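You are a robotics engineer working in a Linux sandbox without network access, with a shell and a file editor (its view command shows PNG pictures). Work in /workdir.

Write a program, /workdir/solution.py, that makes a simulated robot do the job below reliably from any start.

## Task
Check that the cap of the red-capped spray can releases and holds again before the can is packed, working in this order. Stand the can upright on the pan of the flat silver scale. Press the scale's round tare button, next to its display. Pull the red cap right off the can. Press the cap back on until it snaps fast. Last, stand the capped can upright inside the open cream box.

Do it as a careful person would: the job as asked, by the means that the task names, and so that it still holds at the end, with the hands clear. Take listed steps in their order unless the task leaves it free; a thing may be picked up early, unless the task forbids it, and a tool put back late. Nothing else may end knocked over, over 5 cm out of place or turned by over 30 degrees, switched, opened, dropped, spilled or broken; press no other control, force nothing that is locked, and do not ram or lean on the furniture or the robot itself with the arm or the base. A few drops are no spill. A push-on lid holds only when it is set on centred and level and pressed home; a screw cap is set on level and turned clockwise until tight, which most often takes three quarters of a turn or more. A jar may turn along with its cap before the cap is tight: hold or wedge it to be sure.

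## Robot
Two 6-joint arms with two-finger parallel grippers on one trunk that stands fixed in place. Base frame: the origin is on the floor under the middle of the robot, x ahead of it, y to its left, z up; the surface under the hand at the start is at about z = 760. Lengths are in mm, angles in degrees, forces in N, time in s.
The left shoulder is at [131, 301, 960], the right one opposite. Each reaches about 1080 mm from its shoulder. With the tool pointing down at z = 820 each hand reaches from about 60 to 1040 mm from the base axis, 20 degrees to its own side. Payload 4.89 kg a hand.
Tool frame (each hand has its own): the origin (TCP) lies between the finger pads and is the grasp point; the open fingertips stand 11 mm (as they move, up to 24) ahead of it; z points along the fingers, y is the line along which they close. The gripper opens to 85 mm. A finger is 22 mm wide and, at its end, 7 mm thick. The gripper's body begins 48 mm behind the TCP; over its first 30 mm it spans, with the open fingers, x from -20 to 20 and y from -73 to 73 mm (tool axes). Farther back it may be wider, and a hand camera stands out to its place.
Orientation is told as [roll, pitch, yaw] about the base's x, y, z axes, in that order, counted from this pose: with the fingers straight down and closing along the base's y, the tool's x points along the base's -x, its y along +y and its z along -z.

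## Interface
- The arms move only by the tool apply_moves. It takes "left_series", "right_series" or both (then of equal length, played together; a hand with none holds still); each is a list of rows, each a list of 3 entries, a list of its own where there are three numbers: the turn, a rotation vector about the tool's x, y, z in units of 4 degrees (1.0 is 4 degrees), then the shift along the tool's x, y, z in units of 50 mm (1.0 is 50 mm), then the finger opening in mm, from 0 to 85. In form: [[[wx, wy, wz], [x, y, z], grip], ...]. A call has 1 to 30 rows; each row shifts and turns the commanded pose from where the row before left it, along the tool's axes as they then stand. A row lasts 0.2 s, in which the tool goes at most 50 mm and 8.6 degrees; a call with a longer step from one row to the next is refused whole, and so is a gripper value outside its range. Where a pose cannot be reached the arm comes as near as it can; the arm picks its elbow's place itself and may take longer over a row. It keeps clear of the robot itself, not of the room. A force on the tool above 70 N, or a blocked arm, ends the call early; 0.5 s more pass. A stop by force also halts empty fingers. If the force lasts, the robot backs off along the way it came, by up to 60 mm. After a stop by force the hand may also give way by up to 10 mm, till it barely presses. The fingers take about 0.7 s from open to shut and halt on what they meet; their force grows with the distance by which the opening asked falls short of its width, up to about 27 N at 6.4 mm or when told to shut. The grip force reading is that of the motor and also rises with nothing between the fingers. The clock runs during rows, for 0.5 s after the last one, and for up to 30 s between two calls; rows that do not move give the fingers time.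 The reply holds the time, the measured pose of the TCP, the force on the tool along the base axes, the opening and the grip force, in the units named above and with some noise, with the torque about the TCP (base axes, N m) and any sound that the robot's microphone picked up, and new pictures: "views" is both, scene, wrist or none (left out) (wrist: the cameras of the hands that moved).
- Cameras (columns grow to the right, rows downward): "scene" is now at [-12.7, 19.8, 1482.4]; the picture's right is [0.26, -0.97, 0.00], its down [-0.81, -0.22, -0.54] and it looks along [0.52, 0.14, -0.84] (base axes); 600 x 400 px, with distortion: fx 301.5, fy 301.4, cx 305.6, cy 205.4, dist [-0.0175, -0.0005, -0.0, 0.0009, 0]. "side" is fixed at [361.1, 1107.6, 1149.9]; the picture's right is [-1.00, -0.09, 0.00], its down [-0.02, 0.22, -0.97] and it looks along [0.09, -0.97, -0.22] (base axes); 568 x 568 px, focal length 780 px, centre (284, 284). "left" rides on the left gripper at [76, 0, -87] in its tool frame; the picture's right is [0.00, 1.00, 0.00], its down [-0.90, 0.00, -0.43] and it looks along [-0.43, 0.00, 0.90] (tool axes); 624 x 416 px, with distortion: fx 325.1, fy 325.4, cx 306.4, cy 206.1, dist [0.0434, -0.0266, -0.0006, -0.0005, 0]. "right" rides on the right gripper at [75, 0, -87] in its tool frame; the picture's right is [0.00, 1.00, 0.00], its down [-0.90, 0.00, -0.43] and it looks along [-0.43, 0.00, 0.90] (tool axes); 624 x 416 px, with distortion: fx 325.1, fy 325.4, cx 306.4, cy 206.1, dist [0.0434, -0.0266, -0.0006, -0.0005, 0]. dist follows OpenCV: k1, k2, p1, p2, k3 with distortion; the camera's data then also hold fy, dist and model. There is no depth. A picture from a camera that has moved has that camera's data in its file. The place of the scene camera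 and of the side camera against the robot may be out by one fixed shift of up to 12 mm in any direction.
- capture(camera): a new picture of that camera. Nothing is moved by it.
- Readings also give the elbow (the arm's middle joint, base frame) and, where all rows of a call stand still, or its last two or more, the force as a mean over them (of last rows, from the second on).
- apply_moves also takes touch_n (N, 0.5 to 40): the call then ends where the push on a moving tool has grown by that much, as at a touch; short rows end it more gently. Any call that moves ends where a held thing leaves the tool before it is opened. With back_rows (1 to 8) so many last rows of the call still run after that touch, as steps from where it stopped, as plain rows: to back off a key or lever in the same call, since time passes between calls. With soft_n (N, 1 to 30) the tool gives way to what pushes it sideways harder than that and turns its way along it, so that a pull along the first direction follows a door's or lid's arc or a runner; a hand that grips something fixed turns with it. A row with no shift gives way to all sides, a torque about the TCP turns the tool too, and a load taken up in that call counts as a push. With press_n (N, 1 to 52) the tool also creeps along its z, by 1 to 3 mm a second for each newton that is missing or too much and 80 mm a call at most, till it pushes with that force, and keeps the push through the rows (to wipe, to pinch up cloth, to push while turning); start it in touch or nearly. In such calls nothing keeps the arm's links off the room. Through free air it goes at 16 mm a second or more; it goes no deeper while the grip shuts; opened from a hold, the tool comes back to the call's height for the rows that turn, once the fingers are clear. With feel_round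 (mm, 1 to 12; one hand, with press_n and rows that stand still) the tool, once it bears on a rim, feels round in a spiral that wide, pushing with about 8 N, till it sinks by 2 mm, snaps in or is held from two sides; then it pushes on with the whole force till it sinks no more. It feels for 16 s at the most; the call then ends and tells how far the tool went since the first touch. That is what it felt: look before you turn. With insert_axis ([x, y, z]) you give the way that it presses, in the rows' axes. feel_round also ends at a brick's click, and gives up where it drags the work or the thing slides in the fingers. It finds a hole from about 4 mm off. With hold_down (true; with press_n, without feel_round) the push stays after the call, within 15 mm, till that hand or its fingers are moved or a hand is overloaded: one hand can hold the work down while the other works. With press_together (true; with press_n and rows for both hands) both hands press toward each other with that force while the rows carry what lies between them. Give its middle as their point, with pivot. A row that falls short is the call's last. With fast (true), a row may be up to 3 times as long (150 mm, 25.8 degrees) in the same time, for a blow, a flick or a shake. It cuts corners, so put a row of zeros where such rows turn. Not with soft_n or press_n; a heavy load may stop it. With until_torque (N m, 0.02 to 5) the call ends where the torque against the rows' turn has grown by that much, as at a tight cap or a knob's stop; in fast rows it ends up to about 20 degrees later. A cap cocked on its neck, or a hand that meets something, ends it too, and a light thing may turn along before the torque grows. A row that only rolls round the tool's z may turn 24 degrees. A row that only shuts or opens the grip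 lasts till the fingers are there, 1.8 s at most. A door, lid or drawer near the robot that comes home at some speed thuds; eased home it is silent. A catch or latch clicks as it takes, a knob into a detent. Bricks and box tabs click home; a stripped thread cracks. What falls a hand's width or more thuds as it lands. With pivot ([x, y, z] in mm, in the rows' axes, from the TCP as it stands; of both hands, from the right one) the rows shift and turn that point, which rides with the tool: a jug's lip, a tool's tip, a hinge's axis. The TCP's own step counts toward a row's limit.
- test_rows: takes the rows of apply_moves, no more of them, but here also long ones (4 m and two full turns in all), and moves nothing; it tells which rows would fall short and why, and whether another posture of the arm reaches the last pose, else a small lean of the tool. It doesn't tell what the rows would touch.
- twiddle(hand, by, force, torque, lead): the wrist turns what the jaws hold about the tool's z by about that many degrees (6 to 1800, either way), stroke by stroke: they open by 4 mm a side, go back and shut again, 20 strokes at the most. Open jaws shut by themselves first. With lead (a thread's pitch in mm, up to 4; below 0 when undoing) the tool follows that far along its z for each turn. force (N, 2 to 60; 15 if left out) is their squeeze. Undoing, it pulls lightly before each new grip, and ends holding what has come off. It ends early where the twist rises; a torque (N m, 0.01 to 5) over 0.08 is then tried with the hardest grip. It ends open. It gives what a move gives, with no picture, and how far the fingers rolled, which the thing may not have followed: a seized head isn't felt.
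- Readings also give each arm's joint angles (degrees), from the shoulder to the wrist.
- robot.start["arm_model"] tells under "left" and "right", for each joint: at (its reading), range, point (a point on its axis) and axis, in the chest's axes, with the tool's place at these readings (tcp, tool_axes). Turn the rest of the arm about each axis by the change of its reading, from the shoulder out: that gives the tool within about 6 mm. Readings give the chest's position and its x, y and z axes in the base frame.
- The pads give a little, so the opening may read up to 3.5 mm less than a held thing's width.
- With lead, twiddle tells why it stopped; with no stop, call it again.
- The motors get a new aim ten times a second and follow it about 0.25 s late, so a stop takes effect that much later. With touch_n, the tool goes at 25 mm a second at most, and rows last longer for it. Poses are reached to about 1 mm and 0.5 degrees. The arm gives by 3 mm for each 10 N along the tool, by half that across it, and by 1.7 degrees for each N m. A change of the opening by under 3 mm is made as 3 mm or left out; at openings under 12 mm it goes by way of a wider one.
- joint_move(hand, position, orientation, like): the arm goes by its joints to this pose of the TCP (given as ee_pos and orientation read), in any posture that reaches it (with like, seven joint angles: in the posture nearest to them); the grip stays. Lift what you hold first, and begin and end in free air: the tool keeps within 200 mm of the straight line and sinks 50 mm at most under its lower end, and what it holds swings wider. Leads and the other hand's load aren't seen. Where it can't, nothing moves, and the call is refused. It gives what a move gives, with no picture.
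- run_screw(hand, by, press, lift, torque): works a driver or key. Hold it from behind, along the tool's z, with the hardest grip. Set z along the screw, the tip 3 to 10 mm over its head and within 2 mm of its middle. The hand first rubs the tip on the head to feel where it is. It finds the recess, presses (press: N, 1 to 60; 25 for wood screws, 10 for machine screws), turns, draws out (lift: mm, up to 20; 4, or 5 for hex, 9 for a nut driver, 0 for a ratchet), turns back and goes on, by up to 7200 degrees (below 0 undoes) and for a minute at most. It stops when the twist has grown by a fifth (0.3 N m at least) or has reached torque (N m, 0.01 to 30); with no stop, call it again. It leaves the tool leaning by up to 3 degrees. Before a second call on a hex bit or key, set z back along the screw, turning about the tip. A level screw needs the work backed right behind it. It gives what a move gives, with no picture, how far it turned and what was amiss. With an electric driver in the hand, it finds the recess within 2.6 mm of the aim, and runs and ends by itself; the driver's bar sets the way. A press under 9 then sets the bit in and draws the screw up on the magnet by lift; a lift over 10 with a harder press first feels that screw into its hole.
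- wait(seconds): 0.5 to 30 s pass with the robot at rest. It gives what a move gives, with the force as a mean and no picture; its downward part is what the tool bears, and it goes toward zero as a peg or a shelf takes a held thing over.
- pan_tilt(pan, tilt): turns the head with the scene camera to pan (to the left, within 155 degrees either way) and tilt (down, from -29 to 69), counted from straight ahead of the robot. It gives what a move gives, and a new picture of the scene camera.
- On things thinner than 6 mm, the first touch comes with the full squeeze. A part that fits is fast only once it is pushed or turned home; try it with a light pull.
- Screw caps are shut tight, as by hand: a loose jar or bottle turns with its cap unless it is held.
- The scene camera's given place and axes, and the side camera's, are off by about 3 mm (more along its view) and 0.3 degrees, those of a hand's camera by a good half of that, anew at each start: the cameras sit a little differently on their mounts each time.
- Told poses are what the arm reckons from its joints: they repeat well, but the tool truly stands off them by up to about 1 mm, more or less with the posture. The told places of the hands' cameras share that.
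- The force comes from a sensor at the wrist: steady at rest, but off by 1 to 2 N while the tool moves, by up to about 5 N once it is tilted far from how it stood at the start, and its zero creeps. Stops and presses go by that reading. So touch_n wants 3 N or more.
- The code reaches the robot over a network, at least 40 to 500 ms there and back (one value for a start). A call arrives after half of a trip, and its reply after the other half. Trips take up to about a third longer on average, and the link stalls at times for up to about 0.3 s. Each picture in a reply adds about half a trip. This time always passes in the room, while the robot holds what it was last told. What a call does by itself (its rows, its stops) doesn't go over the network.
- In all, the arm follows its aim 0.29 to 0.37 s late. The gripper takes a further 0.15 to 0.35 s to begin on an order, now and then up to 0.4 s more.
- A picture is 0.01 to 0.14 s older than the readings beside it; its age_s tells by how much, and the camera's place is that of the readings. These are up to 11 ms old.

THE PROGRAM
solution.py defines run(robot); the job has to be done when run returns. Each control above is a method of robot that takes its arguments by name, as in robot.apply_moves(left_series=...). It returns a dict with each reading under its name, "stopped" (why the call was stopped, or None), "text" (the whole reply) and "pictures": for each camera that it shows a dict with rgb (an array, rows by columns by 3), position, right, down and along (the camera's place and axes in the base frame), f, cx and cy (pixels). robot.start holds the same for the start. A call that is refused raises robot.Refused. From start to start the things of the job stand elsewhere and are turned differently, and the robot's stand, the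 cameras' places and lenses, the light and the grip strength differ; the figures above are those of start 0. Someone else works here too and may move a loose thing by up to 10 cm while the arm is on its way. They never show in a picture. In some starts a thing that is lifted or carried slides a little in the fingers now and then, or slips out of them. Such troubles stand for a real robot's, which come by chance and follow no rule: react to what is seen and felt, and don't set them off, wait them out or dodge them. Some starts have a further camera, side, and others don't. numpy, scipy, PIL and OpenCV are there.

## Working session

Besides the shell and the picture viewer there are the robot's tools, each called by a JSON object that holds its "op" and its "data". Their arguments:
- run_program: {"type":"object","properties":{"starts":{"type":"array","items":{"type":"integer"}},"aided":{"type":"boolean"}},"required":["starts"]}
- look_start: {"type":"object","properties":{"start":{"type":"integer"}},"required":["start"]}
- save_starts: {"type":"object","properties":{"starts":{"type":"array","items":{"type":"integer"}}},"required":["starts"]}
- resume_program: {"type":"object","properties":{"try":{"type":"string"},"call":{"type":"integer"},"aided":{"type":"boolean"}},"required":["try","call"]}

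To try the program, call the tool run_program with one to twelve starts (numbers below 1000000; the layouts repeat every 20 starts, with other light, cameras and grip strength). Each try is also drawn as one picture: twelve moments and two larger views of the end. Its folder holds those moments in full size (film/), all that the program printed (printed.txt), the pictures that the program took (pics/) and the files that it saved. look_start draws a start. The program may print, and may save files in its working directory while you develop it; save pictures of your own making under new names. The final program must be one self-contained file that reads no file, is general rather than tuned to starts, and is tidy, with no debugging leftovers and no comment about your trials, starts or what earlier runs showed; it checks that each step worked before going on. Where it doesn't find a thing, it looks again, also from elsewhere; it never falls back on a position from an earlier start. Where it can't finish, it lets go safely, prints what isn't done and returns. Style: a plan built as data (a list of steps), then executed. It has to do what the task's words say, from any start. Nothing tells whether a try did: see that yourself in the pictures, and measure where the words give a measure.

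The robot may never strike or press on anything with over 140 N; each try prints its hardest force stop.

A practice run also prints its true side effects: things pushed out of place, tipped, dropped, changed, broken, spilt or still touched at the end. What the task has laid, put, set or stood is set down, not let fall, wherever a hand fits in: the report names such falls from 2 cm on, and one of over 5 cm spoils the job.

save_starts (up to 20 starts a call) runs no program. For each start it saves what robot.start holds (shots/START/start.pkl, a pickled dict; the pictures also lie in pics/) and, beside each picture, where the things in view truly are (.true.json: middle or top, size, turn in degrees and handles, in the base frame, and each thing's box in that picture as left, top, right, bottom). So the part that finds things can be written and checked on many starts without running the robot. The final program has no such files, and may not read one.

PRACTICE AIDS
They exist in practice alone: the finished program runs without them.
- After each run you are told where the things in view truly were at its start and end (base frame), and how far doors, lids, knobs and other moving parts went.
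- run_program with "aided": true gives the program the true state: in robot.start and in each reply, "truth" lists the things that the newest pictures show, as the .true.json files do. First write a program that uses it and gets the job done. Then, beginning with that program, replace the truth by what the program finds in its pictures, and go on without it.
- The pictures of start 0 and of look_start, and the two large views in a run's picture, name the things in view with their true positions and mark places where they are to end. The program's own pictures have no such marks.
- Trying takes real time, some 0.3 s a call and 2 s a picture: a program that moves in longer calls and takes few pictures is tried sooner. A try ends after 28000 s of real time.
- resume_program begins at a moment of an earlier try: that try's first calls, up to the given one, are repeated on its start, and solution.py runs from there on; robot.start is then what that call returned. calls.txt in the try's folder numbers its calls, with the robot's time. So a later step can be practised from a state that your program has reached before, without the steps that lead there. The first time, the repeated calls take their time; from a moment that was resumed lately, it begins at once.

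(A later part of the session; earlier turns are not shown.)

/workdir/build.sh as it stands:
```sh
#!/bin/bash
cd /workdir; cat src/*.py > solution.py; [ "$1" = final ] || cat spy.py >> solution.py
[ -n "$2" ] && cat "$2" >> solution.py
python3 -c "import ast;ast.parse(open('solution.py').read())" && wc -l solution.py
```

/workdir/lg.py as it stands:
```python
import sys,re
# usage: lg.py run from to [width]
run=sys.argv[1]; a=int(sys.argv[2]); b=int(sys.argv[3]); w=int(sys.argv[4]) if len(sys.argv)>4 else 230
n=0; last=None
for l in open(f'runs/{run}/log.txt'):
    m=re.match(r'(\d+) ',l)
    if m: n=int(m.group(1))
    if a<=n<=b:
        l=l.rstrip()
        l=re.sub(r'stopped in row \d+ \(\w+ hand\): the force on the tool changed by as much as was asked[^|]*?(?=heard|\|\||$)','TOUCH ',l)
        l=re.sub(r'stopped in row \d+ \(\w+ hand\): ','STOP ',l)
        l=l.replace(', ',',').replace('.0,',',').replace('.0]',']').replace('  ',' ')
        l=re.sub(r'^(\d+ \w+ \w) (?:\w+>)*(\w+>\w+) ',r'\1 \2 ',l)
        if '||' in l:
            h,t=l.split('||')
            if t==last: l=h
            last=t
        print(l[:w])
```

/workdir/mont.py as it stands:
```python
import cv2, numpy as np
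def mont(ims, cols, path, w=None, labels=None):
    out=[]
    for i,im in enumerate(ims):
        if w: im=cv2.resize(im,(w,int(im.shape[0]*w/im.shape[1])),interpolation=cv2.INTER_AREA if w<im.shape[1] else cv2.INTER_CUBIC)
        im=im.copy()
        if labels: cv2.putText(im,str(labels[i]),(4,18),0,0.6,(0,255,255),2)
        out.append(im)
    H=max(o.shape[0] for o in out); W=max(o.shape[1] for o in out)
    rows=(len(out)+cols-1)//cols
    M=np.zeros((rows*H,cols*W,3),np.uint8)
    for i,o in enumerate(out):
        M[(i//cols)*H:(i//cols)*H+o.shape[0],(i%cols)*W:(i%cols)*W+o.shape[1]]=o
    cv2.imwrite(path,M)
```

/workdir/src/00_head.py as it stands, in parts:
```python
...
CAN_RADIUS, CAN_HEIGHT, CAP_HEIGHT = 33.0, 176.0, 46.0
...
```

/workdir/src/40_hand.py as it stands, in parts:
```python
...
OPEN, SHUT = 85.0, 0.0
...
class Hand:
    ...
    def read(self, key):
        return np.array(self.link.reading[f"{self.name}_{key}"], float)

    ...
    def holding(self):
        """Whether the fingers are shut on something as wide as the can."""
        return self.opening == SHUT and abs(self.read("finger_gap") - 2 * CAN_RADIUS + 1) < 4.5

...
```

View /workdir/runs/009_start12/film.png

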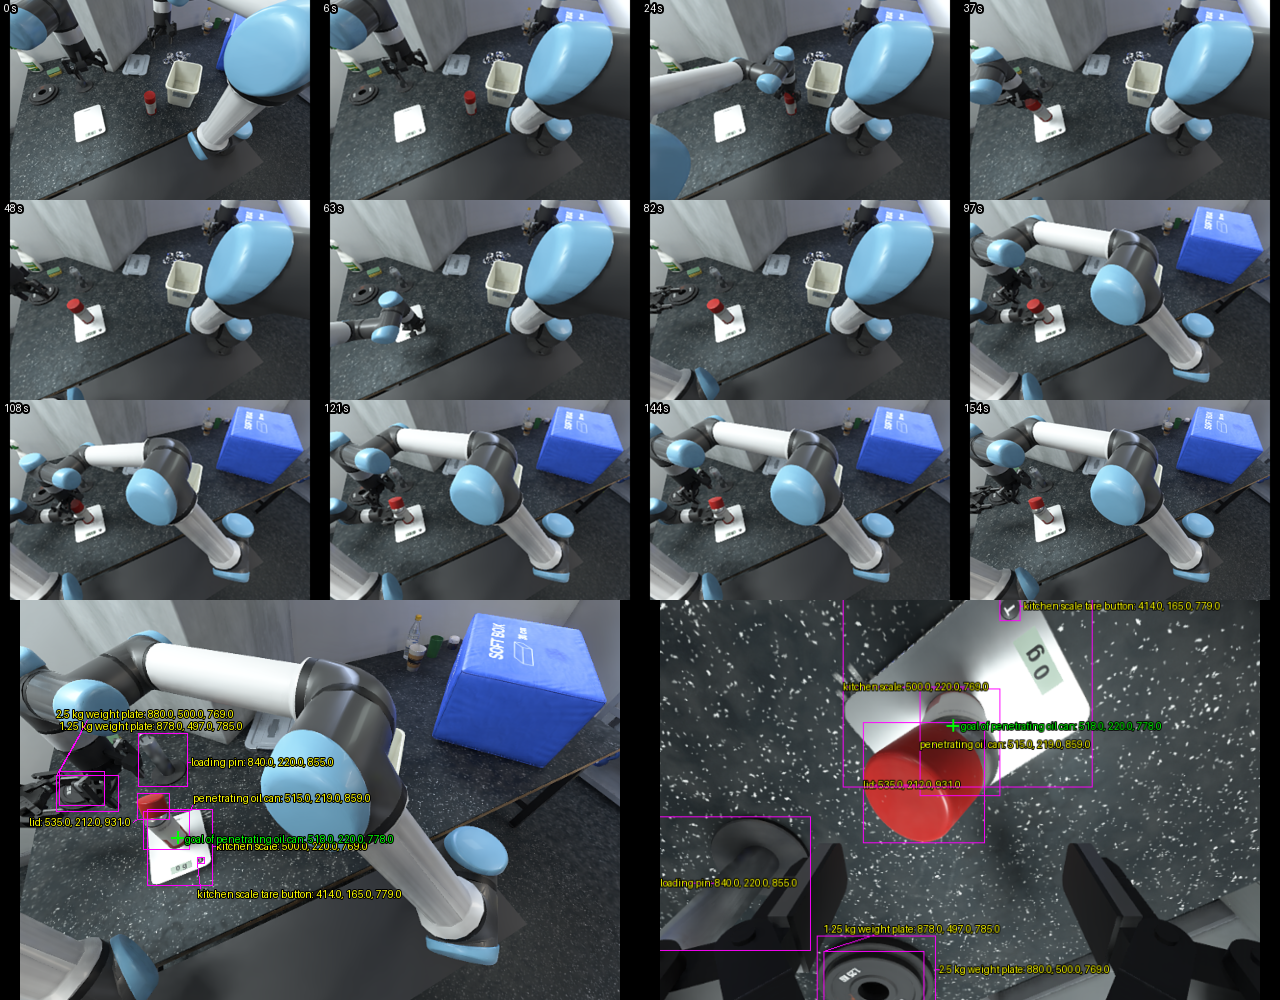

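```bash
cd /workdir && for r in 009_start6 009_start9 009_start10 009_start11 009_start13 006_start1 006_start7 006_start8; do echo == $r; grep -A7 "heard: pop" runs/$r/log.txt | grep -v "^ " | cut -c1-220 | sed 's/, /,/g'; done
```

```text
== 009_start6
57 appl r pull_cap t117 [572.3,223.4,934.6] [0.2,-4.0,51.4] F [0.9,-0.2,0.4] g 65.1 39.3  heard: pop || can [571.0,220.0,859.0] 0 lid [571.0,222.0,937.0] 1 box [545.0,-383.0] -29.0
58 appl r pull_cap t119 [571.9,222.7,1004.0] [0.2,-4.0,51.4] F [0.3,-0.5,-0.9] g 65.1 39.1  || can [571.0,220.0,859.0] 0 lid [571.0,221.0,1006.0] 1 box [545.0,-383.0] -29.0
59 appl l pull_cap>picture>rest t120 [572.2,223.5,859.8] [0.5,84.8,75.4] F [0.4,-4.2,-0.1] g 64.8 39.0  || can [571.0,220.0,859.0] 0 lid [571.0,221.0,1006.0] 1 box [545.0,-383.0] -29.0
60 appl r press_cap>settle_cap>hold_at t123 [572.2,223.9,953.3] [-0.3,-4.3,51.5] F [0.3,-0.7,0.3] g 65.1 39.2  || can [571.0,220.0,859.0] 0 lid [571.0,222.0,956.0] 1 box [545.0,-383.0] -29.0
61 appl r press_cap>settle_cap>check_load>picture>rest t124 [572.3,223.8,953.5] [-0.3,-4.3,51.5] F [0.6,-0.6,0.0] g 65.1 38.7  || can [571.0,220.0,859.0] 0 lid [571.0,222.0,956.0] 1 box [545.0,-383.0] -29.0
62 appl r press_cap>settle_cap>hold_at t125 [572.8,222.7,942.1] [0.2,-4.0,51.4] F [0.1,-0.5,0.1] g 64.8 36.8  || can [571.0,220.0,859.0] 0 lid [570.0,219.0,945.0] 2 box [545.0,-383.0] -29.0
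63 appl r press_cap>settle_cap>hold_at t128 [572.8,222.8,930.2] [0.2,-4.0,51.4] F [0.9,0.8,1.1] g 64.8 36.8 stopped in row 12 (right hand): the force on the tool changed by as much as was asked; the commanded pose 
== 009_start9
58 appl r pull_cap t124 [517.9,219.2,938.4] [0.2,-0.7,54.7] F [0.1,0.2,0.0] g 65.1 28.7  heard: pop || can [519.0,218.0,859.0] 0 lid [517.0,218.0,940.0] 0 box [545.0,-404.0] -90.0
59 appl r pull_cap t126 [519.0,218.4,1003.5] [0.0,-0.4,54.2] F [-0.3,-0.3,-0.4] g 65.1 28.5  || can [519.0,218.0,859.0] 0 lid [518.0,218.0,1005.0] 1 box [545.0,-404.0] -90.0
60 appl l pull_cap>picture>rest t128 [518.9,219.6,860.8] [0.8,85.1,75.8] F [2.5,2.9,6.3] g 65.1 29.1  || can [519.0,218.0,859.0] 0 lid [518.0,218.0,1006.0] 1 box [545.0,-404.0] -90.0
61 appl r press_cap>settle_cap>hold_at t130 [519.3,219.1,953.4] [0.0,-0.5,54.2] F [-0.1,0.0,0.1] g 65.1 28.4  || can [519.0,218.0,859.0] 0 lid [518.0,219.0,955.0] 1 box [545.0,-404.0] -90.0
62 appl r press_cap>settle_cap>check_load>picture>rest t132 [519.3,219.1,953.7] [0.0,-0.5,54.2] F [-0.3,0.0,-0.1] g 65.1 28.1  || can [519.0,218.0,859.0] 0 lid [518.0,219.0,956.0] 1 box [545.0,-404.0] -90.0
63 appl r press_cap>settle_cap>hold_at t133 [518.9,219.2,942.8] [0.0,-0.5,54.2] F [-0.6,0.5,0.5] g 65.1 28.7  || can [519.0,218.0,859.0] 0 lid [518.0,219.0,945.0] 0 box [545.0,-404.0] -90.0
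64 appl r press_cap>settle_cap>hold_at t137 [518.6,219.2,930.1] [0.2,-0.9,54.7] F [-0.5,-0.1,1.3] g 65.1 29.5 stopped in row 13 (right hand): the force on the tool changed by as much as was asked; the commanded pos
== 009_start10
57 appl r pull_cap t132 [518.4,223.5,937.7] [-0.1,-0.9,54.6] F [0.5,0.4,-1.0] g 66.0 43.5  heard: pop || can [517.0,221.0,859.0] 0 lid [518.0,222.0,940.0] 0 box [563.0,-287.0] 162.0
58 appl r pull_cap t135 [517.7,223.1,1003.5] [-0.1,-0.9,54.6] F [0.5,0.6,-1.1] g 66.0 43.4  || can [517.0,221.0,859.0] 0 lid [517.0,221.0,1006.0] 0 box [563.0,-287.0] 162.0
59 appl l pull_cap>picture>rest t136 [517.7,223.6,859.8] [1.7,85.1,76.7] F [-0.8,-0.4,-2.2] g 65.7 43.5  || can [517.0,221.0,859.0] 0 lid [517.0,221.0,1006.0] 0 box [563.0,-287.0] 162.0
60 appl r press_cap>settle_cap>hold_at t139 [517.6,222.9,953.2] [0.1,-1.3,54.6] F [-0.4,0.3,-1.0] g 66.0 43.4  || can [517.0,221.0,859.0] 0 lid [517.0,221.0,956.0] 0 box [563.0,-287.0] 162.0
61 appl r press_cap>settle_cap>check_load>picture>rest t140 [517.6,223.0,953.4] [0.1,-1.3,54.6] F [-0.3,0.1,-0.9] g 66.0 43.4  || can [517.0,221.0,859.0] 0 lid [517.0,221.0,956.0] 0 box [563.0,-287.0] 162.0
62 appl r press_cap>settle_cap>hold_at t141 [517.7,222.9,941.9] [0.1,-1.3,54.6] F [-0.1,0.0,-0.7] g 66.0 43.4  || can [517.0,221.0,859.0] 0 lid [517.0,221.0,944.0] 0 box [563.0,-287.0] 162.0
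63 appl r press_cap>settle_cap>hold_at t145 [518.1,223.4,929.4] [0.0,-0.9,54.6] F [-0.2,0.2,0.3] g 66.0 43.2 stopped in row 13 (right hand): the force on the tool changed by as much as was asked; the commanded pose
== 009_start11
56 appl r pull_cap t112 [516.8,320.8,935.2] [0.1,-8.8,58.2] F [-0.6,-0.4,-0.6] g 65.9 39.4  heard: pop || can [517.0,320.0,859.0] 0 lid [517.0,321.0,937.0] 0 box [502.0,-351.0] 147.0
57 appl r pull_cap t115 [516.5,319.9,1003.6] [0.1,-8.9,58.7] F [-0.8,-0.7,-0.1] g 65.9 39.0  || can [517.0,320.0,859.0] 0 lid [516.0,320.0,1006.0] 0 box [502.0,-351.0] 147.0
58 appl l pull_cap>picture>rest t116 [516.7,320.9,860.5] [1.2,85.0,76.2] F [1.8,-1.3,-4.0] g 64.8 39.3  || can [517.0,320.0,859.0] 0 lid [516.0,320.0,1006.0] 0 box [502.0,-351.0] 147.0
59 appl r press_cap>settle_cap>hold_at t118 [517.0,320.1,953.5] [0.1,-9.0,58.2] F [-0.3,-0.4,0.6] g 65.9 39.5  || can [517.0,320.0,859.0] 0 lid [517.0,320.0,956.0] 0 box [502.0,-351.0] 147.0
60 appl r press_cap>settle_cap>check_load>picture>rest t120 [517.0,320.1,953.5] [0.1,-9.0,58.2] F [-0.1,-0.7,0.6] g 65.9 39.5  || can [517.0,320.0,859.0] 0 lid [517.0,320.0,956.0] 0 box [502.0,-351.0] 147.0
61 appl r press_cap>settle_cap>hold_at t121 [516.8,319.8,942.0] [0.1,-9.0,58.2] F [-0.6,-0.8,0.9] g 65.9 39.7  || can [517.0,320.0,859.0] 0 lid [517.0,320.0,944.0] 0 box [502.0,-351.0] 147.0
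62 appl r press_cap>settle_cap>hold_at t125 [516.7,320.1,930.0] [-0.2,-8.6,58.3] F [0.1,-0.6,1.4] g 65.9 39.9 stopped in row 15 (right hand): the force on the tool changed by as much as was asked; the commanded pos
== 009_start13
56 appl r pull_cap t111 [518.2,222.1,935.4] [0.1,-0.9,54.5] F [-0.3,-0.2,-0.2] g 65.4 31.8  heard: pop || can [517.0,221.0,859.0] 0 lid [517.0,221.0,938.0] 0 box [512.0,-411.0] -49.0
57 appl r pull_cap t114 [517.8,222.0,1002.9] [0.1,-0.8,54.5] F [-0.2,-0.2,-0.7] g 65.4 31.9  || can [517.0,221.0,859.0] 0 lid [517.0,221.0,1006.0] 0 box [512.0,-411.0] -49.0
58 appl l pull_cap>picture>rest t115 [517.4,223.0,859.9] [3.3,85.0,78.3] F [-0.3,3.9,2.9] g 65.7 32.0  || can [517.0,221.0,859.0] 0 lid [517.0,221.0,1005.0] 0 box [512.0,-411.0] -49.0
59 appl r press_cap>settle_cap>hold_at t117 [518.4,222.4,953.5] [-0.4,-1.0,54.5] F [0.1,-0.3,-0.2] g 65.4 31.5  || can [517.0,221.0,859.0] 0 lid [517.0,221.0,956.0] 1 box [512.0,-411.0] -49.0
60 appl r press_cap>settle_cap>check_load>picture>rest t118 [518.5,222.4,953.7] [-0.4,-1.0,54.5] F [0.0,-0.4,0.0] g 65.4 31.8  || can [517.0,221.0,859.0] 0 lid [517.0,221.0,956.0] 1 box [512.0,-411.0] -49.0
61 appl r press_cap>settle_cap>hold_at t119 [518.8,222.2,941.9] [0.1,-0.9,55.0] F [-0.2,-0.4,0.2] g 65.4 31.7  || can [517.0,221.0,859.0] 0 lid [517.0,221.0,944.0] 0 box [512.0,-411.0] -49.0
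62 appl r press_cap>settle_cap>hold_at t122 [517.7,222.0,929.5] [0.1,-0.8,54.5] F [0.1,0.0,0.9] g 65.4 31.7 stopped in row 13 (right hand): the force on the tool changed by as much as was asked; the commanded pose 
== 006_start1
56 appl r pull_cap t121 [520.4,324.8,934.4] [-0.2,-9.5,58.3] F [-0.3,0.5,0.6] g 66.0 25.3  heard: pop || can [519.0,323.0,859.0] 0 lid [519.0,323.0,937.0] 0 box [552.0,-168.0] 6.0
57 appl r pull_cap t124 [519.8,325.0,1003.0] [0.2,-9.2,58.2] F [-0.6,0.3,-0.5] g 66.0 25.3  || can [519.0,323.0,859.0] 0 lid [519.0,323.0,1006.0] 0 box [552.0,-168.0] 6.0
58 appl l pull_cap>picture>rest t125 [519.9,325.4,859.8] [-0.8,85.1,74.2] F [2.2,1.6,2.8] g 65.2 25.6  || can [519.0,323.0,859.0] 0 lid [519.0,323.0,1006.0] 0 box [552.0,-168.0] 6.0
59 appl r press_cap>settle_cap>hold_at t128 [520.4,324.9,953.2] [0.0,-9.8,58.8] F [-0.3,0.1,0.5] g 66.0 25.5  || can [519.0,323.0,859.0] 0 lid [520.0,323.0,956.0] 0 box [552.0,-168.0] 6.0
60 appl r press_cap>settle_cap>check_load>picture>rest t129 [520.4,325.0,953.4] [0.0,-9.8,58.8] F [-0.5,0.0,0.4] g 66.0 25.8  || can [519.0,323.0,859.0] 0 lid [520.0,323.0,956.0] 0 box [552.0,-168.0] 6.0
61 appl r press_cap>settle_cap>hold_at t130 [519.8,324.3,942.3] [-0.2,-9.4,58.2] F [0.2,-0.2,0.8] g 66.0 25.4  || can [519.0,323.0,859.0] 0 lid [519.0,322.0,945.0] 0 box [552.0,-168.0] 6.0
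62 appl r press_cap>settle_cap>hold_at t134 [519.8,324.4,929.4] [0.1,-9.3,58.2] F [-0.5,0.5,1.7] g 66.0 25.4 stopped in row 15 (right hand): the force on the tool changed by as much as was asked; the commanded pose
--
108 appl r press_cap>pull_cap t225 [519.3,326.8,938.2] [-0.2,-9.6,58.4] F [-0.6,0.0,0.3] g 65.5 25.7  heard: pop || can [520.0,325.0,859.0] 0 lid [519.0,325.0,941.0] 0 box [552.0,-168.0] 6.0
109 appl r press_cap>pull_cap t228 [520.8,327.1,1003.4] [0.2,-9.4,58.3] F [-0.5,0.2,0.1] g 65.5 26.0  || can [520.0,325.0,859.0] 0 lid [520.0,325.0,1006.0] 0 box [552.0,-168.0] 6.0
110 appl l press_cap>pull_cap>picture>rest t229 [520.0,327.0,860.1] [-2.4,85.1,72.8] F [2.5,2.3,2.8] g 64.8 26.3  || can [520.0,325.0,859.0] 0 lid [520.0,326.0,1006.0] 0 box [552.0,-168.0] 6.0
111 appl r press_cap>settle_cap>hold_at t231 [520.5,327.0,953.3] [0.0,-10.0,58.3] F [-0.1,-0.1,1.0] g 65.5 25.4  || can [520.0,325.0,859.0] 0 lid [520.0,325.0,956.0] 0 box [552.0,-168.0] 6.0
112 appl r press_cap>settle_cap>check_load>picture>rest t232 [520.5,327.0,953.5] [0.0,-10.0,58.3] F [-0.3,0.0,0.7] g 65.5 25.6  || can [520.0,325.0,859.0] 0 lid [520.0,325.0,956.0] 0 box [552.0,-168.0] 6.0
113 appl r press_cap>settle_cap>hold_at t234 [520.7,327.3,942.7] [-0.2,-9.6,58.4] F [-0.6,0.4,0.7] g 65.5 25.9  || can [520.0,325.0,859.0] 0 lid [520.0,325.0,945.0] 0 box [552.0,-168.0] 6.0
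114 appl r press_cap>settle_cap>hold_at t237 [520.7,326.8,929.7] [0.2,-9.3,58.3] F [-0.5,-0.5,1.7] g 65.5 25.5 stopped in row 14 (right hand): the force on the tool changed by as much as was asked; the commanded po
== 006_start7
56 appl r pull_cap t121 [523.0,268.5,935.2] [-0.1,-5.5,56.2] F [-0.3,0.1,-0.4] g 65.1 40.6  heard: pop || can [521.0,268.0,859.0] 0 lid [522.0,267.0,937.0] 0 box [523.0,-299.0] 83.0
57 appl r pull_cap t124 [521.2,269.5,1003.8] [0.1,-4.8,56.2] F [0.2,0.3,-0.2] g 65.1 40.0  || can [521.0,268.0,859.0] 0 lid [521.0,268.0,1006.0] 1 box [523.0,-299.0] 83.0
58 appl l pull_cap>picture>rest t125 [522.0,269.6,861.0] [0.0,85.1,75.0] F [2.7,-3.0,-1.9] g 65.1 40.7  || can [521.0,268.0,859.0] 0 lid [521.0,268.0,1005.0] 1 box [523.0,-299.0] 83.0
59 appl r press_cap>settle_cap>hold_at t127 [521.6,269.0,954.1] [0.1,-4.8,56.2] F [0.0,0.1,-0.3] g 65.1 40.1  || can [521.0,268.0,859.0] 0 lid [521.0,268.0,956.0] 1 box [523.0,-299.0] 83.0
60 appl r press_cap>settle_cap>check_load>picture>rest t129 [521.6,269.0,954.1] [0.1,-4.8,56.2] F [0.1,0.1,-0.4] g 65.1 40.0  || can [521.0,268.0,859.0] 0 lid [521.0,268.0,956.0] 1 box [523.0,-299.0] 83.0
61 appl r press_cap>settle_cap>hold_at t130 [521.2,269.0,942.8] [-0.1,-5.5,56.2] F [-0.4,0.1,0.2] g 65.1 40.5  || can [521.0,268.0,859.0] 0 lid [521.0,268.0,945.0] 0 box [523.0,-299.0] 83.0
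62 appl r press_cap>settle_cap>hold_at t134 [521.3,269.0,930.2] [-0.1,-5.4,56.2] F [0.4,0.4,0.0] g 65.1 40.1 stopped in row 12 (right hand): the force on the tool changed by as much as was asked; the commanded pose
== 006_start8
56 appl r pull_cap t119 [515.7,219.3,934.7] [-0.1,-0.7,54.5] F [0.5,-0.5,0.1] g 65.3 23.0  heard: pop || can [516.0,219.0,859.0] 0 lid [516.0,219.0,937.0] 0 box [596.0,-349.0] 99.0
57 appl r pull_cap t122 [516.0,219.2,1003.2] [-0.3,-0.3,54.5] F [0.3,-0.1,-0.1] g 65.3 23.5  || can [516.0,219.0,859.0] 0 lid [516.0,220.0,1006.0] 1 box [596.0,-349.0] 99.0
58 appl l pull_cap>picture>rest t123 [515.7,219.1,860.0] [-0.2,85.1,74.5] F [-1.7,-0.3,0.5] g 65.3 23.9  || can [516.0,219.0,859.0] 0 lid [516.0,220.0,1006.0] 1 box [596.0,-349.0] 99.0
59 appl r press_cap>settle_cap>hold_at t126 [516.4,219.4,953.5] [0.2,-0.6,54.5] F [0.4,-0.5,0.1] g 65.3 22.9  || can [516.0,219.0,859.0] 0 lid [516.0,219.0,956.0] 0 box [596.0,-349.0] 99.0
60 appl r press_cap>settle_cap>check_load>picture>rest t127 [516.4,219.4,953.6] [0.2,-0.6,54.5] F [0.3,-0.7,0.1] g 65.3 23.4  || can [516.0,219.0,859.0] 0 lid [516.0,219.0,956.0] 0 box [596.0,-349.0] 99.0
61 appl r press_cap>settle_cap>hold_at t128 [515.4,219.4,942.3] [0.2,-0.6,54.5] F [0.5,-0.6,0.6] g 65.3 23.3  || can [516.0,219.0,859.0] 0 lid [515.0,220.0,945.0] 0 box [596.0,-349.0] 99.0
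62 appl r press_cap>settle_cap>hold_at t132 [515.5,219.6,929.4] [-0.2,-0.8,54.5] F [0.8,-0.5,1.6] g 65.3 22.9 stopped in row 14 (right hand): the force on the tool changed by as much as was asked; the commanded pos
```

```bash
cd /workdir && cat pics.py; ls runs/009_start12/pics | tr '\n' ' '; cat runs/009_start12/calls.txt | sed -n 55,64p | cut -c1-200
```

```text
import glob,json,re,os,sys
import numpy as np, cv2
from mont import mont
def load(f):
    p=json.load(open(f[:-4]+'.json')); p['rgb']=cv2.imread(f)[:,:,::-1].copy(); return p
def pictures(run):
    """call number -> dict(file, line, truth)"""
    fs=[f for f in sorted(glob.glob(f'runs/{run}/pics/*.png')) if not os.path.basename(f).startswith('000_')]
    out={}; k=0
    for l in open(f'runs/{run}/log.txt'):
        m=re.match(r'(\d+) (\w+) (\w) (\S+)',l)
        if m and (m.group(2) in('capt','pan_') or 'picture' in m.group(4)) and k<len(fs):
            d=dict(file=fs[k],line=l,where=m.group(4)); k+=1
            t=re.search(r'\|\| can (\[.*?\]) (\S+) lid (\[.*?\]) (\S+) box (\[.*?\]) (\S+)',l)
            if t: d.update(can=np.array(eval(t.group(1))),can_tilt=eval(t.group(2)),lid=np.array(eval(t.group(3))),lid_tilt=eval(t.group(4)),box=eval(t.group(5)))
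            out[int(m.group(1))]=d
    return out
if __name__=='__main__':
    P=pictures(sys.argv[1]); cols=int(sys.argv[2]); w=int(sys.argv[3]); ns=[int(x) for x in sys.argv[4:]]
    mont([cv2.imread(P[n]['file']) for n in ns],cols,'v/m.png',w=w,labels=ns)
000_left.json 000_left.png 000_right.json 000_right.png 000_scene.json 000_scene.png 000_side.json 000_side.png 001_scene.json 001_scene.png 005_left.json 005_left.png 008_left.json 008_left.png 010_left.json 010_left.png 014_left.json 014_left.png 017_left.json 017_left.png 019_left.json 019_left.png 022_left.json 022_left.png 025_left.json 025_left.png 029_left.json 029_left.png 034_left.json 034_left.png 036_left.json 036_left.png 040_left.json 040_left.png 046_left.json 046_left.png 050_left.json 050_left.png 053_left.json 053_left.png 057_left.json 057_left.png 061_left.json 061_left.png 065_right.json 065_right.png 070_right.json 070_right.png 081_right.json 081_right.png 087_right.json 087_right.png 093_right.json 093_right.png 099_right.json 099_right.png 105_right.json 105_right.png 55 108.4 s apply_moves
56 109.9 s apply_moves
57 111.4 s apply_moves
58 114.5 s apply_moves
59 115.3 s apply_moves
60 117.9 s wait
61 119.4 s apply_moves
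62 120.3 s apply_moves
63 121.3 s apply_moves
64 122.3 s apply_moves
```

```bash
cd /workdir && python3 - <<'E'
import re
p='src/40_hand.py'; s=open(p).read()
s=s.replace('''        """Whether the fingers are shut on something as wide as the can."""
        return self.opening == SHUT and abs(self.read("finger_gap") - 2 * CAN_RADIUS + 1) < 4.5''','''        """Whether the fingers are shut on something about as wide as the can."""
        return self.opening == SHUT and 45 < self.read("finger_gap") < 2 * CAN_RADIUS + 5''')
open(p,'w').write(s)
E
./build.sh dev; python3 lg.py 008_start1 118 140 250
```

```text
1241 solution.py
118 appl r pack>hold_at t270 [533.9,31.6,1116.6] [0.2,-0.4,52.4] F [-0.7,0.1,-3.3] g 66.0 25.5 || can [536,35,1048] 1 lid [536,34,1120] 1 box [552,-168] 6.0
119 appl r pack>hold_at t274 [546.4,-170.7,1117.4] [-0.3,-0.3,96.4] F [-0.5,0.3,-3.4] g 66.0 26.2 || can [546,-167,1048] 0 lid [546,-167,1121] 0 box [552,-168] 6.0
120 appl r picture>rest t275 [546.4,-170.7,1117.2] [-0.3,-0.3,96.3] F [-0.6,0.4,-3.4] g 66.0 26.0 || can [546,-167,1048] 0 lid [546,-167,1120] 0 box [552,-168] 6.0
   = refine_can Can[546.9,-171.5,1121.4] ax[-0.01,-0,1] [[0.92,0]]
   = find_box Flat(549.8,-171.7,6.4 s0.63)
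121 appl r pack>hold_at t278 [550,-171.4,1072.6] [0.1,-0.3,96.7] F [-0.9,0.4,-3] g 66.0 25.5 || can [549,-168,1004] 1 lid [550,-168,1076] 1 box [552,-168] 6.0
122 appl r pack>hold_at t280 [549.7,-171.9,947.5] [0.1,-0.3,96.7] F [-0.3,0.1,-2.7] g 66.0 25.6 || can [549,-169,878] 1 lid [549,-169,950] 1 box [552,-168] 6.0
123 appl r set_down>hold_at t282 [549.8,-171.9,924.8] [0.1,-0.3,96.2] F [-0.7,0.1,-2.8] g 66.0 25.9 || can [549,-169,856] 1 lid [550,-168,928] 1 box [552,-168] 6.0
124 appl r set_down>hold_at t285 [549.6,-171.9,913.4] [-0.4,-0.2,96.2] F [-0.5,-0.3,-2.4] g 66.0 25.7 TOUCH || can [549,-169,844] 0 lid [549,-169,916] 0 box [552,-168] 6.0
125 appl r picture>rest t286 [549.7,-171.9,913.4] [-0.4,-0.2,96.2] F [-0.6,-0.3,-2.6] g 66.0 25.5 
   = refine_can Can[550,-172.7,917.2] ax[-0.01,0,1] [[0.92,0]]
126 appl r set_fingers>rest t288 [549.6,-171.9,913.4] [-0.4,-0.2,96.2] F [-0.6,-0.1,0.1] g 84.8 0.1 
127 appl r set_down>withdraw t289 [549.3,-172.1,1029.6] [0.1,-0.3,96.2] F [-0.7,-0.1,-0.6] g 84.8 0.1 
128 appl r locate_can>travel t292 [465.4,-147.8,1079.8] [0,0.2,26.7] F [-0.2,-0.5,-0.2] g 84.8 0.1 
129 appl r picture>rest t293 [465.6,-147.6,1079.4] [0,0.3,26.8] F [0.2,0.4,-0.6] g 84.8 0.1 
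130 appl r locate_can>travel t295 [519.3,-254.6,1080.8] [-0.1,-0.2,26.8] F [-0.7,0.6,-0.2] g 84.8 0.1 
131 appl r picture>rest t296 [519.2,-254.8,1080.8] [0,-0.2,26.8] F [-0.9,0.6,-0.2] g 84.8 0.0 
   = find_can Can[546.4,-171.7,914.7] ax[-0.01,-0.03,1] [[0.94,0.77],[0.95,0.68]]
   = refine_can xy Can[546.8,-171.2,916] ax[0,0,1] [[0.91,0.68],[0.91,0.66]]
132 appl r look_at_box>travel t300 [467.4,-212.9,1196.9] [-0.1,-0.3,26.8] F [-0.7,0.2,-0.5] g 84.8 0.1 
133 appl r picture>rest t301 [467.5,-213,1196.5] [0,-0.2,26.8] F [-0.5,-0.2,-0.2] g 84.8 0.2 
   = find_box Flat(545.9,-171.2,6.5 s0.81)
134 appl r park>travel t304 [431.1,-549.4,1151.6] [0.2,-0.2,0.1] F [-0.7,0.1,0.2] g 84.8 0.1 
!! Done: the capped can stands in the box.
```

{"op": "run_program", "data": {"starts": [12,14,15,16,17,18,19], "aided": true}}

```text
start 12: the program ran to its end; ended at 254 s after 134 calls; force stops 0; side effects: none; picture: runs/010_start12/film.png
truly, at the start (base frame, mm): penetrating oil can middle [417.0, -163.0, 841.0], turned 4.0 degrees; kitchen scale pan top [518.0, 220.0, 778.0], turned -90.0 degrees; kitchen scale tare button middle [414.0, 165.0, 779.0], slid to -0.0 (shut 0.0, open 2.0); A-marked box top [469.0, -421.0, 763.0], turned -41.0 degrees; lid middle [417.0, -163.0, 913.0], turned 4.0 degrees; A-marked box front latch middle [363.0, -328.0, 911.0], turned to 165.0 degrees (shut 0.0, open 165.0); grey latch tongue middle [356.0, -322.0, 904.0], turned to 0.0 degrees (shut 0.0, open 20.0); A-marked box middle [469.0, -421.0, 848.0], turned -41.0 degrees; kitchen scale middle [500.0, 220.0, 769.0], turned -90.0 degrees
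truly, at the end (base frame, mm): penetrating oil can middle [467.0, -421.0, 844.0], turned 58.0 degrees; kitchen scale pan top [518.0, 220.0, 778.0], turned -90.0 degrees; kitchen scale tare button middle [414.0, 165.0, 779.0], slid to -0.0 (shut 0.0, open 2.0); lid middle [467.0, -421.0, 916.0], turned 59.0 degrees; grey latch tongue middle [582.0, -520.0, 904.0], turned to 0.0 degrees (shut 0.0, open 20.0); A-marked box front latch middle [363.0, -328.0, 911.0], turned to 165.0 degrees (shut 0.0, open 165.0); A-marked box middle [469.0, -421.0, 848.0], turned -41.0 degrees; grey latch tongue middle [356.0, -322.0, 904.0], turned to 0.0 degrees (shut 0.0, open 20.0)
truly, parts that move: kitchen scale tare button slides from 0 (shut) to 2 (open) mm: -0 at the start, -0 to 1.1 on the way, -0 at the end; A-marked box front latch turns from 0 (shut) to 165 (open) degrees: 165 at the start, 165 to 165 on the way, 165 at the end; grey latch tongue turns from 0 (shut) to 20 (open) degrees: 0 at the start, 0 to 0 on the way, 0 at the end; grey strap end turns from 0 (shut) to 33 (open) degrees: -0 at the start, -0 to -0 on the way, -0 at the end; grey latch tongue turns from 0 (shut) to 20 (open) degrees: 0 at the start, 0 to 0 on the way, 0 at the end; grey latch tongue turns from 0 (shut) to 20 (open) degrees: 0 at the start, 0 to 0 on the way, 0 at the end; collar grip turns from 0 (shut) to 40 (open) degrees: -0 at the start, -0 to -0 on the way, -0 at the end; collar grip turns from 0 (shut) to 40 (open) degrees: -0 at the start, -0 to -0 on the way, -0 at the end
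stand the can on the scale's pan: the can has slid in the fingers
Done: the capped can stands in the box.

start 14: the program ran to its end; ended at 217 s after 109 calls; force stops 0; side effects: none; picture: runs/010_start14/film.png
truly, at the start (base frame, mm): penetrating oil can middle [441.0, -27.0, 841.0], turned 17.0 degrees; kitchen scale pan top [518.0, 270.0, 778.0], turned -90.0 degrees; kitchen scale tare button middle [414.0, 215.0, 779.0], slid to -0.0 (shut 0.0, open 2.0); A-marked box top [524.0, -278.0, 763.0], turned 128.0 degrees; A-marked box rear latch middle [436.0, -168.0, 911.0], turned to 165.0 degrees (shut 0.0, open 165.0); grey latch tongue middle [430.0, -160.0, 904.0], turned to 0.0 degrees (shut 0.0, open 20.0); lid middle [441.0, -27.0, 913.0], turned 17.0 degrees; A-marked box middle [524.0, -278.0, 848.0], turned 128.0 degrees; A-marked box front latch middle [611.0, -388.0, 911.0], turned to 165.0 degrees (shut 0.0, open 165.0); grey latch tongue middle [618.0, -396.0, 904.0], turned to 0.0 degrees (shut 0.0, open 20.0); kitchen scale middle [500.0, 270.0, 769.0], turned -90.0 degrees; loading pin middle [840.0, 270.0, 855.0], turned -70.0 degrees
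truly, at the end (base frame, mm): penetrating oil can middle [520.0, -276.0, 844.0], turned 48.0 degrees; kitchen scale pan top [518.0, 270.0, 778.0], turned -90.0 degrees; kitchen scale tare button middle [414.0, 215.0, 779.0], slid to -0.0 (shut 0.0, open 2.0); A-marked box front latch middle [611.0, -388.0, 911.0], turned to 165.0 degrees (shut 0.0, open 165.0); grey latch tongue middle [618.0, -396.0, 904.0], turned to 0.0 degrees (shut 0.0, open 20.0); lid middle [520.0, -276.0, 916.0], turned 49.0 degrees; A-marked box middle [524.0, -278.0, 848.0], turned 128.0 degrees
truly, parts that move: kitchen scale tare button slides from 0 (shut) to 2 (open) mm: -0 at the start, -0 to 1.3 on the way, -0 at the end; A-marked box rear latch turns from 0 (shut) to 165 (open) degrees: 165 at the start, 165 to 165 on the way, 165 at the end; grey latch tongue turns from 0 (shut) to 20 (open) degrees: 0 at the start, 0 to 0 on the way, 0 at the end; A-marked box front latch turns from 0 (shut) to 165 (open) degrees: 165 at the start, 165 to 165 on the way, 165 at the end; grey latch tongue turns from 0 (shut) to 20 (open) degrees: 0 at the start, 0 to 0 on the way, 0 at the end; grey latch tongue turns from 0 (shut) to 20 (open) degrees: 0 at the start, 0 to 0 on the way, 0 at the end; grey strap end turns from 0 (shut) to 33 (open) degrees: -0 at the start, -0 to -0 on the way, -0 at the end; collar grip turns from 0 (shut) to 40 (open) degrees: -0 at the start, -0 to -0 on the way, -0 at the end
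Done: the capped can stands in the box.

start 15: the program ran to its end; ended at 223 s after 116 calls; force stops 0; side effects: none; picture: runs/010_start15/film.png
truly, at the start (base frame, mm): penetrating oil can middle [556.0, -12.0, 841.0], turned 126.0 degrees; kitchen scale pan top [518.0, 270.0, 778.0], turned -90.0 degrees; kitchen scale tare button middle [414.0, 215.0, 779.0], slid to -0.0 (shut 0.0, open 2.0); A-marked box top [524.0, -363.0, 763.0], turned -124.0 degrees; A-marked box front latch middle [602.0, -246.0, 911.0], turned to 165.0 degrees (shut 0.0, open 165.0); grey latch tongue middle [607.0, -238.0, 904.0], turned to 0.0 degrees (shut 0.0, open 20.0); A-marked box middle [524.0, -363.0, 848.0], turned -124.0 degrees; A-marked box rear latch middle [446.0, -480.0, 911.0], turned to 165.0 degrees (shut 0.0, open 165.0); lid middle [556.0, -12.0, 913.0], turned 126.0 degrees; kitchen scale middle [500.0, 270.0, 769.0], turned -90.0 degrees; grey latch tongue middle [440.0, -488.0, 904.0], turned to 0.0 degrees (shut 0.0, open 20.0); collar grip middle [846.0, -462.0, 802.0], turned to -0.0 degrees (shut 0.0, open 40.0); collar grip middle [831.0, -433.0, 775.0], turned to -0.0 degrees (shut 0.0, open 40.0); spring collar middle [826.0, -470.0, 791.0], turned 163.0 degrees; spring collar middle [827.0, -457.0, 771.0], turned -134.0 degrees; grey strap end middle [877.0, -156.0, 771.0], turned to -0.0 degrees (shut 0.0, open 33.0)
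truly, at the end (base frame, mm): penetrating oil can middle [525.0, -361.0, 844.0], turned 79.0 degrees; kitchen scale pan top [518.0, 270.0, 778.0], turned -90.0 degrees; kitchen scale tare button middle [414.0, 215.0, 779.0], slid to -0.0 (shut 0.0, open 2.0); A-marked box rear latch middle [446.0, -480.0, 911.0], turned to 165.0 degrees (shut 0.0, open 165.0); grey latch tongue middle [440.0, -488.0, 904.0], turned to 0.0 degrees (shut 0.0, open 20.0); lid middle [525.0, -361.0, 916.0], turned 72.0 degrees; A-marked box middle [524.0, -363.0, 848.0], turned -124.0 degrees; A-marked box front latch middle [602.0, -246.0, 911.0], turned to 165.0 degrees (shut 0.0, open 165.0); grey latch tongue middle [607.0, -238.0, 904.0], turned to 0.0 degrees (shut 0.0, open 20.0)
truly, parts that move: kitchen scale tare button slides from 0 (shut) to 2 (open) mm: -0 at the start, -0 to 1.1 on the way, -0 at the end; A-marked box front latch turns from 0 (shut) to 165 (open) degrees: 165 at the start, 165 to 165 on the way, 165 at the end; grey latch tongue turns from 0 (shut) to 20 (open) degrees: 0 at the start, 0 to 0 on the way, 0 at the end; A-marked box rear latch turns from 0 (shut) to 165 (open) degrees: 165 at the start, 165 to 165 on the way, 165 at the end; grey latch tongue turns from 0 (shut) to 20 (open) degrees: 0 at the start, 0 to 0 on the way, 0 at the end; collar grip turns from 0 (shut) to 40 (open) degrees: -0 at the start, -0 to -0 on the way, -0 at the end; collar grip turns from 0 (shut) to 40 (open) degrees: -0 at the start, -0 to -0 on the way, -0 at the end; grey strap end turns from 0 (shut) to 33 (open) degrees: -0 at the start, -0 to -0 on the way, -0 at the end
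Done: the capped can stands in the box.

start 16: the program ran to its end; ended at 262 s after 110 calls; force stops 0; side effects: none; picture: runs/010_start16/film.png
truly, at the start (base frame, mm): penetrating oil can middle [301.0, 185.0, 841.0], turned -173.0 degrees; kitchen scale pan top [518.0, 320.0, 778.0], turned -90.0 degrees; kitchen scale tare button middle [414.0, 265.0, 779.0], slid to -0.0 (shut 0.0, open 2.0); A-marked box top [534.0, -63.0, 763.0], turned 10.0 degrees; A-marked box front latch middle [396.0, -89.0, 911.0], turned to 165.0 degrees (shut 0.0, open 165.0); grey latch tongue middle [386.0, -90.0, 904.0], turned to 0.0 degrees (shut 0.0, open 20.0); A-marked box rear latch middle [672.0, -38.0, 911.0], turned to 165.0 degrees (shut 0.0, open 165.0); A-marked box middle [534.0, -63.0, 848.0], turned 10.0 degrees; grey latch tongue middle [682.0, -36.0, 904.0], turned to 0.0 degrees (shut 0.0, open 20.0); lid middle [301.0, 185.0, 913.0], turned -173.0 degrees; kitchen scale middle [500.0, 320.0, 769.0], turned -90.0 degrees; 1.25 kg weight plate middle [878.0, 597.0, 785.0], turned 5.0 degrees; loading pin middle [840.0, 320.0, 855.0], turned -70.0 degrees; 2.5 kg weight plate middle [880.0, 600.0, 769.0], turned -65.0 degrees
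truly, at the end (base frame, mm): penetrating oil can middle [537.0, -64.0, 844.0], turned -88.0 degrees; kitchen scale pan top [518.0, 320.0, 778.0], turned -90.0 degrees; kitchen scale tare button middle [414.0, 265.0, 779.0], slid to -0.0 (shut 0.0, open 2.0); kitchen scale middle [500.0, 320.0, 769.0], turned -90.0 degrees
truly, parts that move: kitchen scale tare button slides from 0 (shut) to 2 (open) mm: -0 at the start, -0 to 1.4 on the way, -0 at the end; A-marked box front latch turns from 0 (shut) to 165 (open) degrees: 165 at the start, 165 to 165 on the way, 165 at the end; grey latch tongue turns from 0 (shut) to 20 (open) degrees: 0 at the start, 0 to 0 on the way, 0 at the end; A-marked box rear latch turns from 0 (shut) to 165 (open) degrees: 165 at the start, 165 to 165 on the way, 165 at the end; grey latch tongue turns from 0 (shut) to 20 (open) degrees: 0 at the start, 0 to 0 on the way, 0 at the end; grey latch tongue turns from 0 (shut) to 20 (open) degrees: 0 at the start, 0 to 0 on the way, 0 at the end; A-marked box lid handle slides from 0 (shut) to 22 (open) mm: -0 at the start, -0 to -0 on the way, -0 at the end; grey strap end turns from 0 (shut) to 33 (open) degrees: -0 at the start, -0 to -0 on the way, -0 at the end
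Done: the capped can stands in the box.

start 17: the program ran to its end; ended at 270 s after 115 calls; force stops 0; side effects: none; picture: runs/010_start17/film.png
truly, at the start (base frame, mm): penetrating oil can middle [437.0, 18.0, 841.0], turned 104.0 degrees; kitchen scale pan top [518.0, 270.0, 778.0], turned -90.0 degrees; kitchen scale tare button middle [414.0, 215.0, 779.0], slid to -0.0 (shut 0.0, open 2.0); A-marked box top [578.0, -434.0, 763.0], turned -95.0 degrees; A-marked box front latch middle [591.0, -294.0, 911.0], turned to 165.0 degrees (shut 0.0, open 165.0); grey latch tongue middle [592.0, -284.0, 904.0], turned to 0.0 degrees (shut 0.0, open 20.0); lid middle [437.0, 18.0, 913.0], turned 104.0 degrees; kitchen scale middle [500.0, 270.0, 769.0], turned -90.0 degrees; A-marked box middle [578.0, -434.0, 848.0], turned -95.0 degrees; loading pin middle [840.0, 270.0, 855.0], turned -70.0 degrees
truly, at the end (base frame, mm): penetrating oil can middle [566.0, -437.0, 844.0], turned 88.0 degrees; kitchen scale pan top [518.0, 270.0, 778.0], turned -90.0 degrees; kitchen scale tare button middle [414.0, 215.0, 779.0], slid to -0.0 (shut 0.0, open 2.0); A-marked box rear latch middle [565.0, -574.0, 911.0], turned to 165.0 degrees (shut 0.0, open 165.0); grey latch tongue middle [564.0, -584.0, 904.0], turned to 0.0 degrees (shut 0.0, open 20.0); lid middle [566.0, -437.0, 916.0], turned 89.0 degrees; A-marked box middle [578.0, -434.0, 848.0], turned -95.0 degrees; A-marked box front latch middle [591.0, -294.0, 911.0], turned to 165.0 degrees (shut 0.0, open 165.0); grey latch tongue middle [592.0, -284.0, 904.0], turned to 0.0 degrees (shut 0.0, open 20.0)
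truly, parts that move: kitchen scale tare button slides from 0 (shut) to 2 (open) mm: -0 at the start, -0 to 1.2 on the way, -0 at the end; A-marked box front latch turns from 0 (shut) to 165 (open) degrees: 165 at the start, 165 to 165 on the way, 165 at the end; grey latch tongue turns from 0 (shut) to 20 (open) degrees: 0 at the start, 0 to 0 on the way, 0 at the end; A-marked box rear latch turns from 0 (shut) to 165 (open) degrees: 165 at the start, 165 to 165 on the way, 165 at the end; grey latch tongue turns from 0 (shut) to 20 (open) degrees: 0 at the start, 0 to 0 on the way, 0 at the end; grey latch tongue turns from 0 (shut) to 20 (open) degrees: 0 at the start, 0 to 0 on the way, 0 at the end; grey strap end turns from 0 (shut) to 33 (open) degrees: -0 at the start, -0 to -0 on the way, -0 at the end; A-marked box lid handle slides from 0 (shut) to 22 (open) mm: -0 at the start, -0 to -0 on the way, -0 at the end
Done: the capped can stands in the box.

start 18: the program ran to its end; ended at 249 s after 110 calls; force stops 0; side effects: none; picture: runs/010_start18/film.png
truly, at the start (base frame, mm): penetrating oil can middle [374.0, -132.0, 841.0], turned 29.0 degrees; kitchen scale pan top [568.0, 270.0, 778.0], turned -90.0 degrees; kitchen scale tare button middle [464.0, 215.0, 779.0], slid to -0.0 (shut 0.0, open 2.0); A-marked box top [581.0, -376.0, 763.0], turned -70.0 degrees; A-marked box front latch middle [533.0, -244.0, 911.0], turned to 165.0 degrees (shut 0.0, open 165.0); A-marked box rear latch middle [629.0, -508.0, 911.0], turned to 165.0 degrees (shut 0.0, open 165.0); grey latch tongue middle [530.0, -235.0, 904.0], turned to 0.0 degrees (shut 0.0, open 20.0); grey latch tongue middle [632.0, -517.0, 904.0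], turned to 0.0 degrees (shut 0.0, open 20.0); A-marked box middle [581.0, -376.0, 848.0], turned -70.0 degrees; lid middle [374.0, -132.0, 913.0], turned 29.0 degrees; kitchen scale middle [550.0, 270.0, 769.0], turned -90.0 degrees; collar grip middle [896.0, -462.0, 802.0], turned to -0.0 degrees (shut 0.0, open 40.0)
truly, at the end (base frame, mm): penetrating oil can middle [582.0, -377.0, 844.0], turned 54.0 degrees; kitchen scale pan top [568.0, 270.0, 778.0], turned -90.0 degrees; kitchen scale tare button middle [464.0, 215.0, 779.0], slid to -0.0 (shut 0.0, open 2.0); A-marked box rear latch middle [629.0, -508.0, 911.0], turned to 165.0 degrees (shut 0.0, open 165.0); grey latch tongue middle [632.0, -517.0, 904.0], turned to 0.0 degrees (shut 0.0, open 20.0); lid middle [582.0, -377.0, 916.0], turned 54.0 degrees; A-marked box middle [581.0, -376.0, 848.0], turned -70.0 degrees; A-marked box front latch middle [533.0, -244.0, 911.0], turned to 165.0 degrees (shut 0.0, open 165.0); grey latch tongue middle [530.0, -235.0, 904.0], turned to 0.0 degrees (shut 0.0, open 20.0)
truly, parts that move: kitchen scale tare button slides from 0 (shut) to 2 (open) mm: -0 at the start, -0 to 1.5 on the way, -0 at the end; A-marked box front latch turns from 0 (shut) to 165 (open) degrees: 165 at the start, 165 to 165 on the way, 165 at the end; A-marked box rear latch turns from 0 (shut) to 165 (open) degrees: 165 at the start, 165 to 165 on the way, 165 at the end; grey latch tongue turns from 0 (shut) to 20 (open) degrees: 0 at the start, 0 to 0 on the way, 0 at the end; grey latch tongue turns from 0 (shut) to 20 (open) degrees: 0 at the start, 0 to 0 on the way, 0 at the end; collar grip turns from 0 (shut) to 40 (open) degrees: -0 at the start, -0 to -0 on the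 way, -0 at the end; grey strap end turns from 0 (shut) to 33 (open) degrees: -0 at the start, -0 to -0 on the way, -0 at the end; A-marked box lid handle slides from 0 (shut) to 22 (open) mm: -0 at the start, -0 to -0 on the way, -0 at the end
Done: the capped can stands in the box.

start 19: the program ran to its end; ended at 258 s after 111 calls; force stops 0; side effects: none; picture: runs/010_start19/film.png
truly, at the start (base frame, mm): penetrating oil can middle [285.0, -147.0, 841.0], turned -100.0 degrees; kitchen scale pan top [518.0, 220.0, 778.0], turned -90.0 degrees; kitchen scale tare button middle [414.0, 165.0, 779.0], slid to -0.0 (shut 0.0, open 2.0); A-marked box top [521.0, -188.0, 763.0], turned 133.0 degrees; A-marked box front latch middle [617.0, -291.0, 911.0], turned to 165.0 degrees (shut 0.0, open 165.0); grey latch tongue middle [624.0, -298.0, 904.0], turned to 0.0 degrees (shut 0.0, open 20.0); kitchen scale middle [500.0, 220.0, 769.0], turned -90.0 degrees; A-marked box rear latch middle [425.0, -85.0, 911.0], turned to 165.0 degrees (shut 0.0, open 165.0); grey latch tongue middle [418.0, -78.0, 904.0], turned to 0.0 degrees (shut 0.0, open 20.0); A-marked box middle [521.0, -188.0, 848.0], turned 133.0 degrees; loading pin middle [840.0, 220.0, 855.0], turned -70.0 degrees; lid middle [285.0, -147.0, 913.0], turned -100.0 degrees
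truly, at the end (base frame, mm): penetrating oil can middle [520.0, -189.0, 844.0], turned -40.0 degrees; kitchen scale pan top [518.0, 220.0, 778.0], turned -90.0 degrees; kitchen scale tare button middle [414.0, 165.0, 779.0], slid to -0.0 (shut 0.0, open 2.0); A-marked box front latch middle [617.0, -291.0, 911.0], turned to 165.0 degrees (shut 0.0, open 165.0); grey latch tongue middle [624.0, -298.0, 904.0], turned to 0.0 degrees (shut 0.0, open 20.0); lid middle [520.0, -189.0, 916.0], turned -36.0 degrees
truly, parts that move: kitchen scale tare button slides from 0 (shut) to 2 (open) mm: -0 at the start, -0 to 1.2 on the way, -0 at the end; A-marked box front latch turns from 0 (shut) to 165 (open) degrees: 165 at the start, 165 to 165 on the way, 165 at the end; grey latch tongue turns from 0 (shut) to 20 (open) degrees: 0 at the start, 0 to 0 on the way, 0 at the end; A-marked box rear latch turns from 0 (shut) to 165 (open) degrees: 165 at the start, 165 to 165 on the way, 165 at the end; grey latch tongue turns from 0 (shut) to 20 (open) degrees: 0 at the start, 0 to 0 on the way, 0 at the end; grey latch tongue turns from 0 (shut) to 20 (open) degrees: 0 at the start, 0 to 0 on the way, 0 at the end; grey strap end turns from 0 (shut) to 33 (open) degrees: -0 at the start, -0 to -0 on the way, -0 at the end; A-marked box lid handle slides from 0 (shut) to 22 (open) mm: -0 at the start, -0 to -0 on the way, -0 at the end
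Done: the capped can stands in the box.
```

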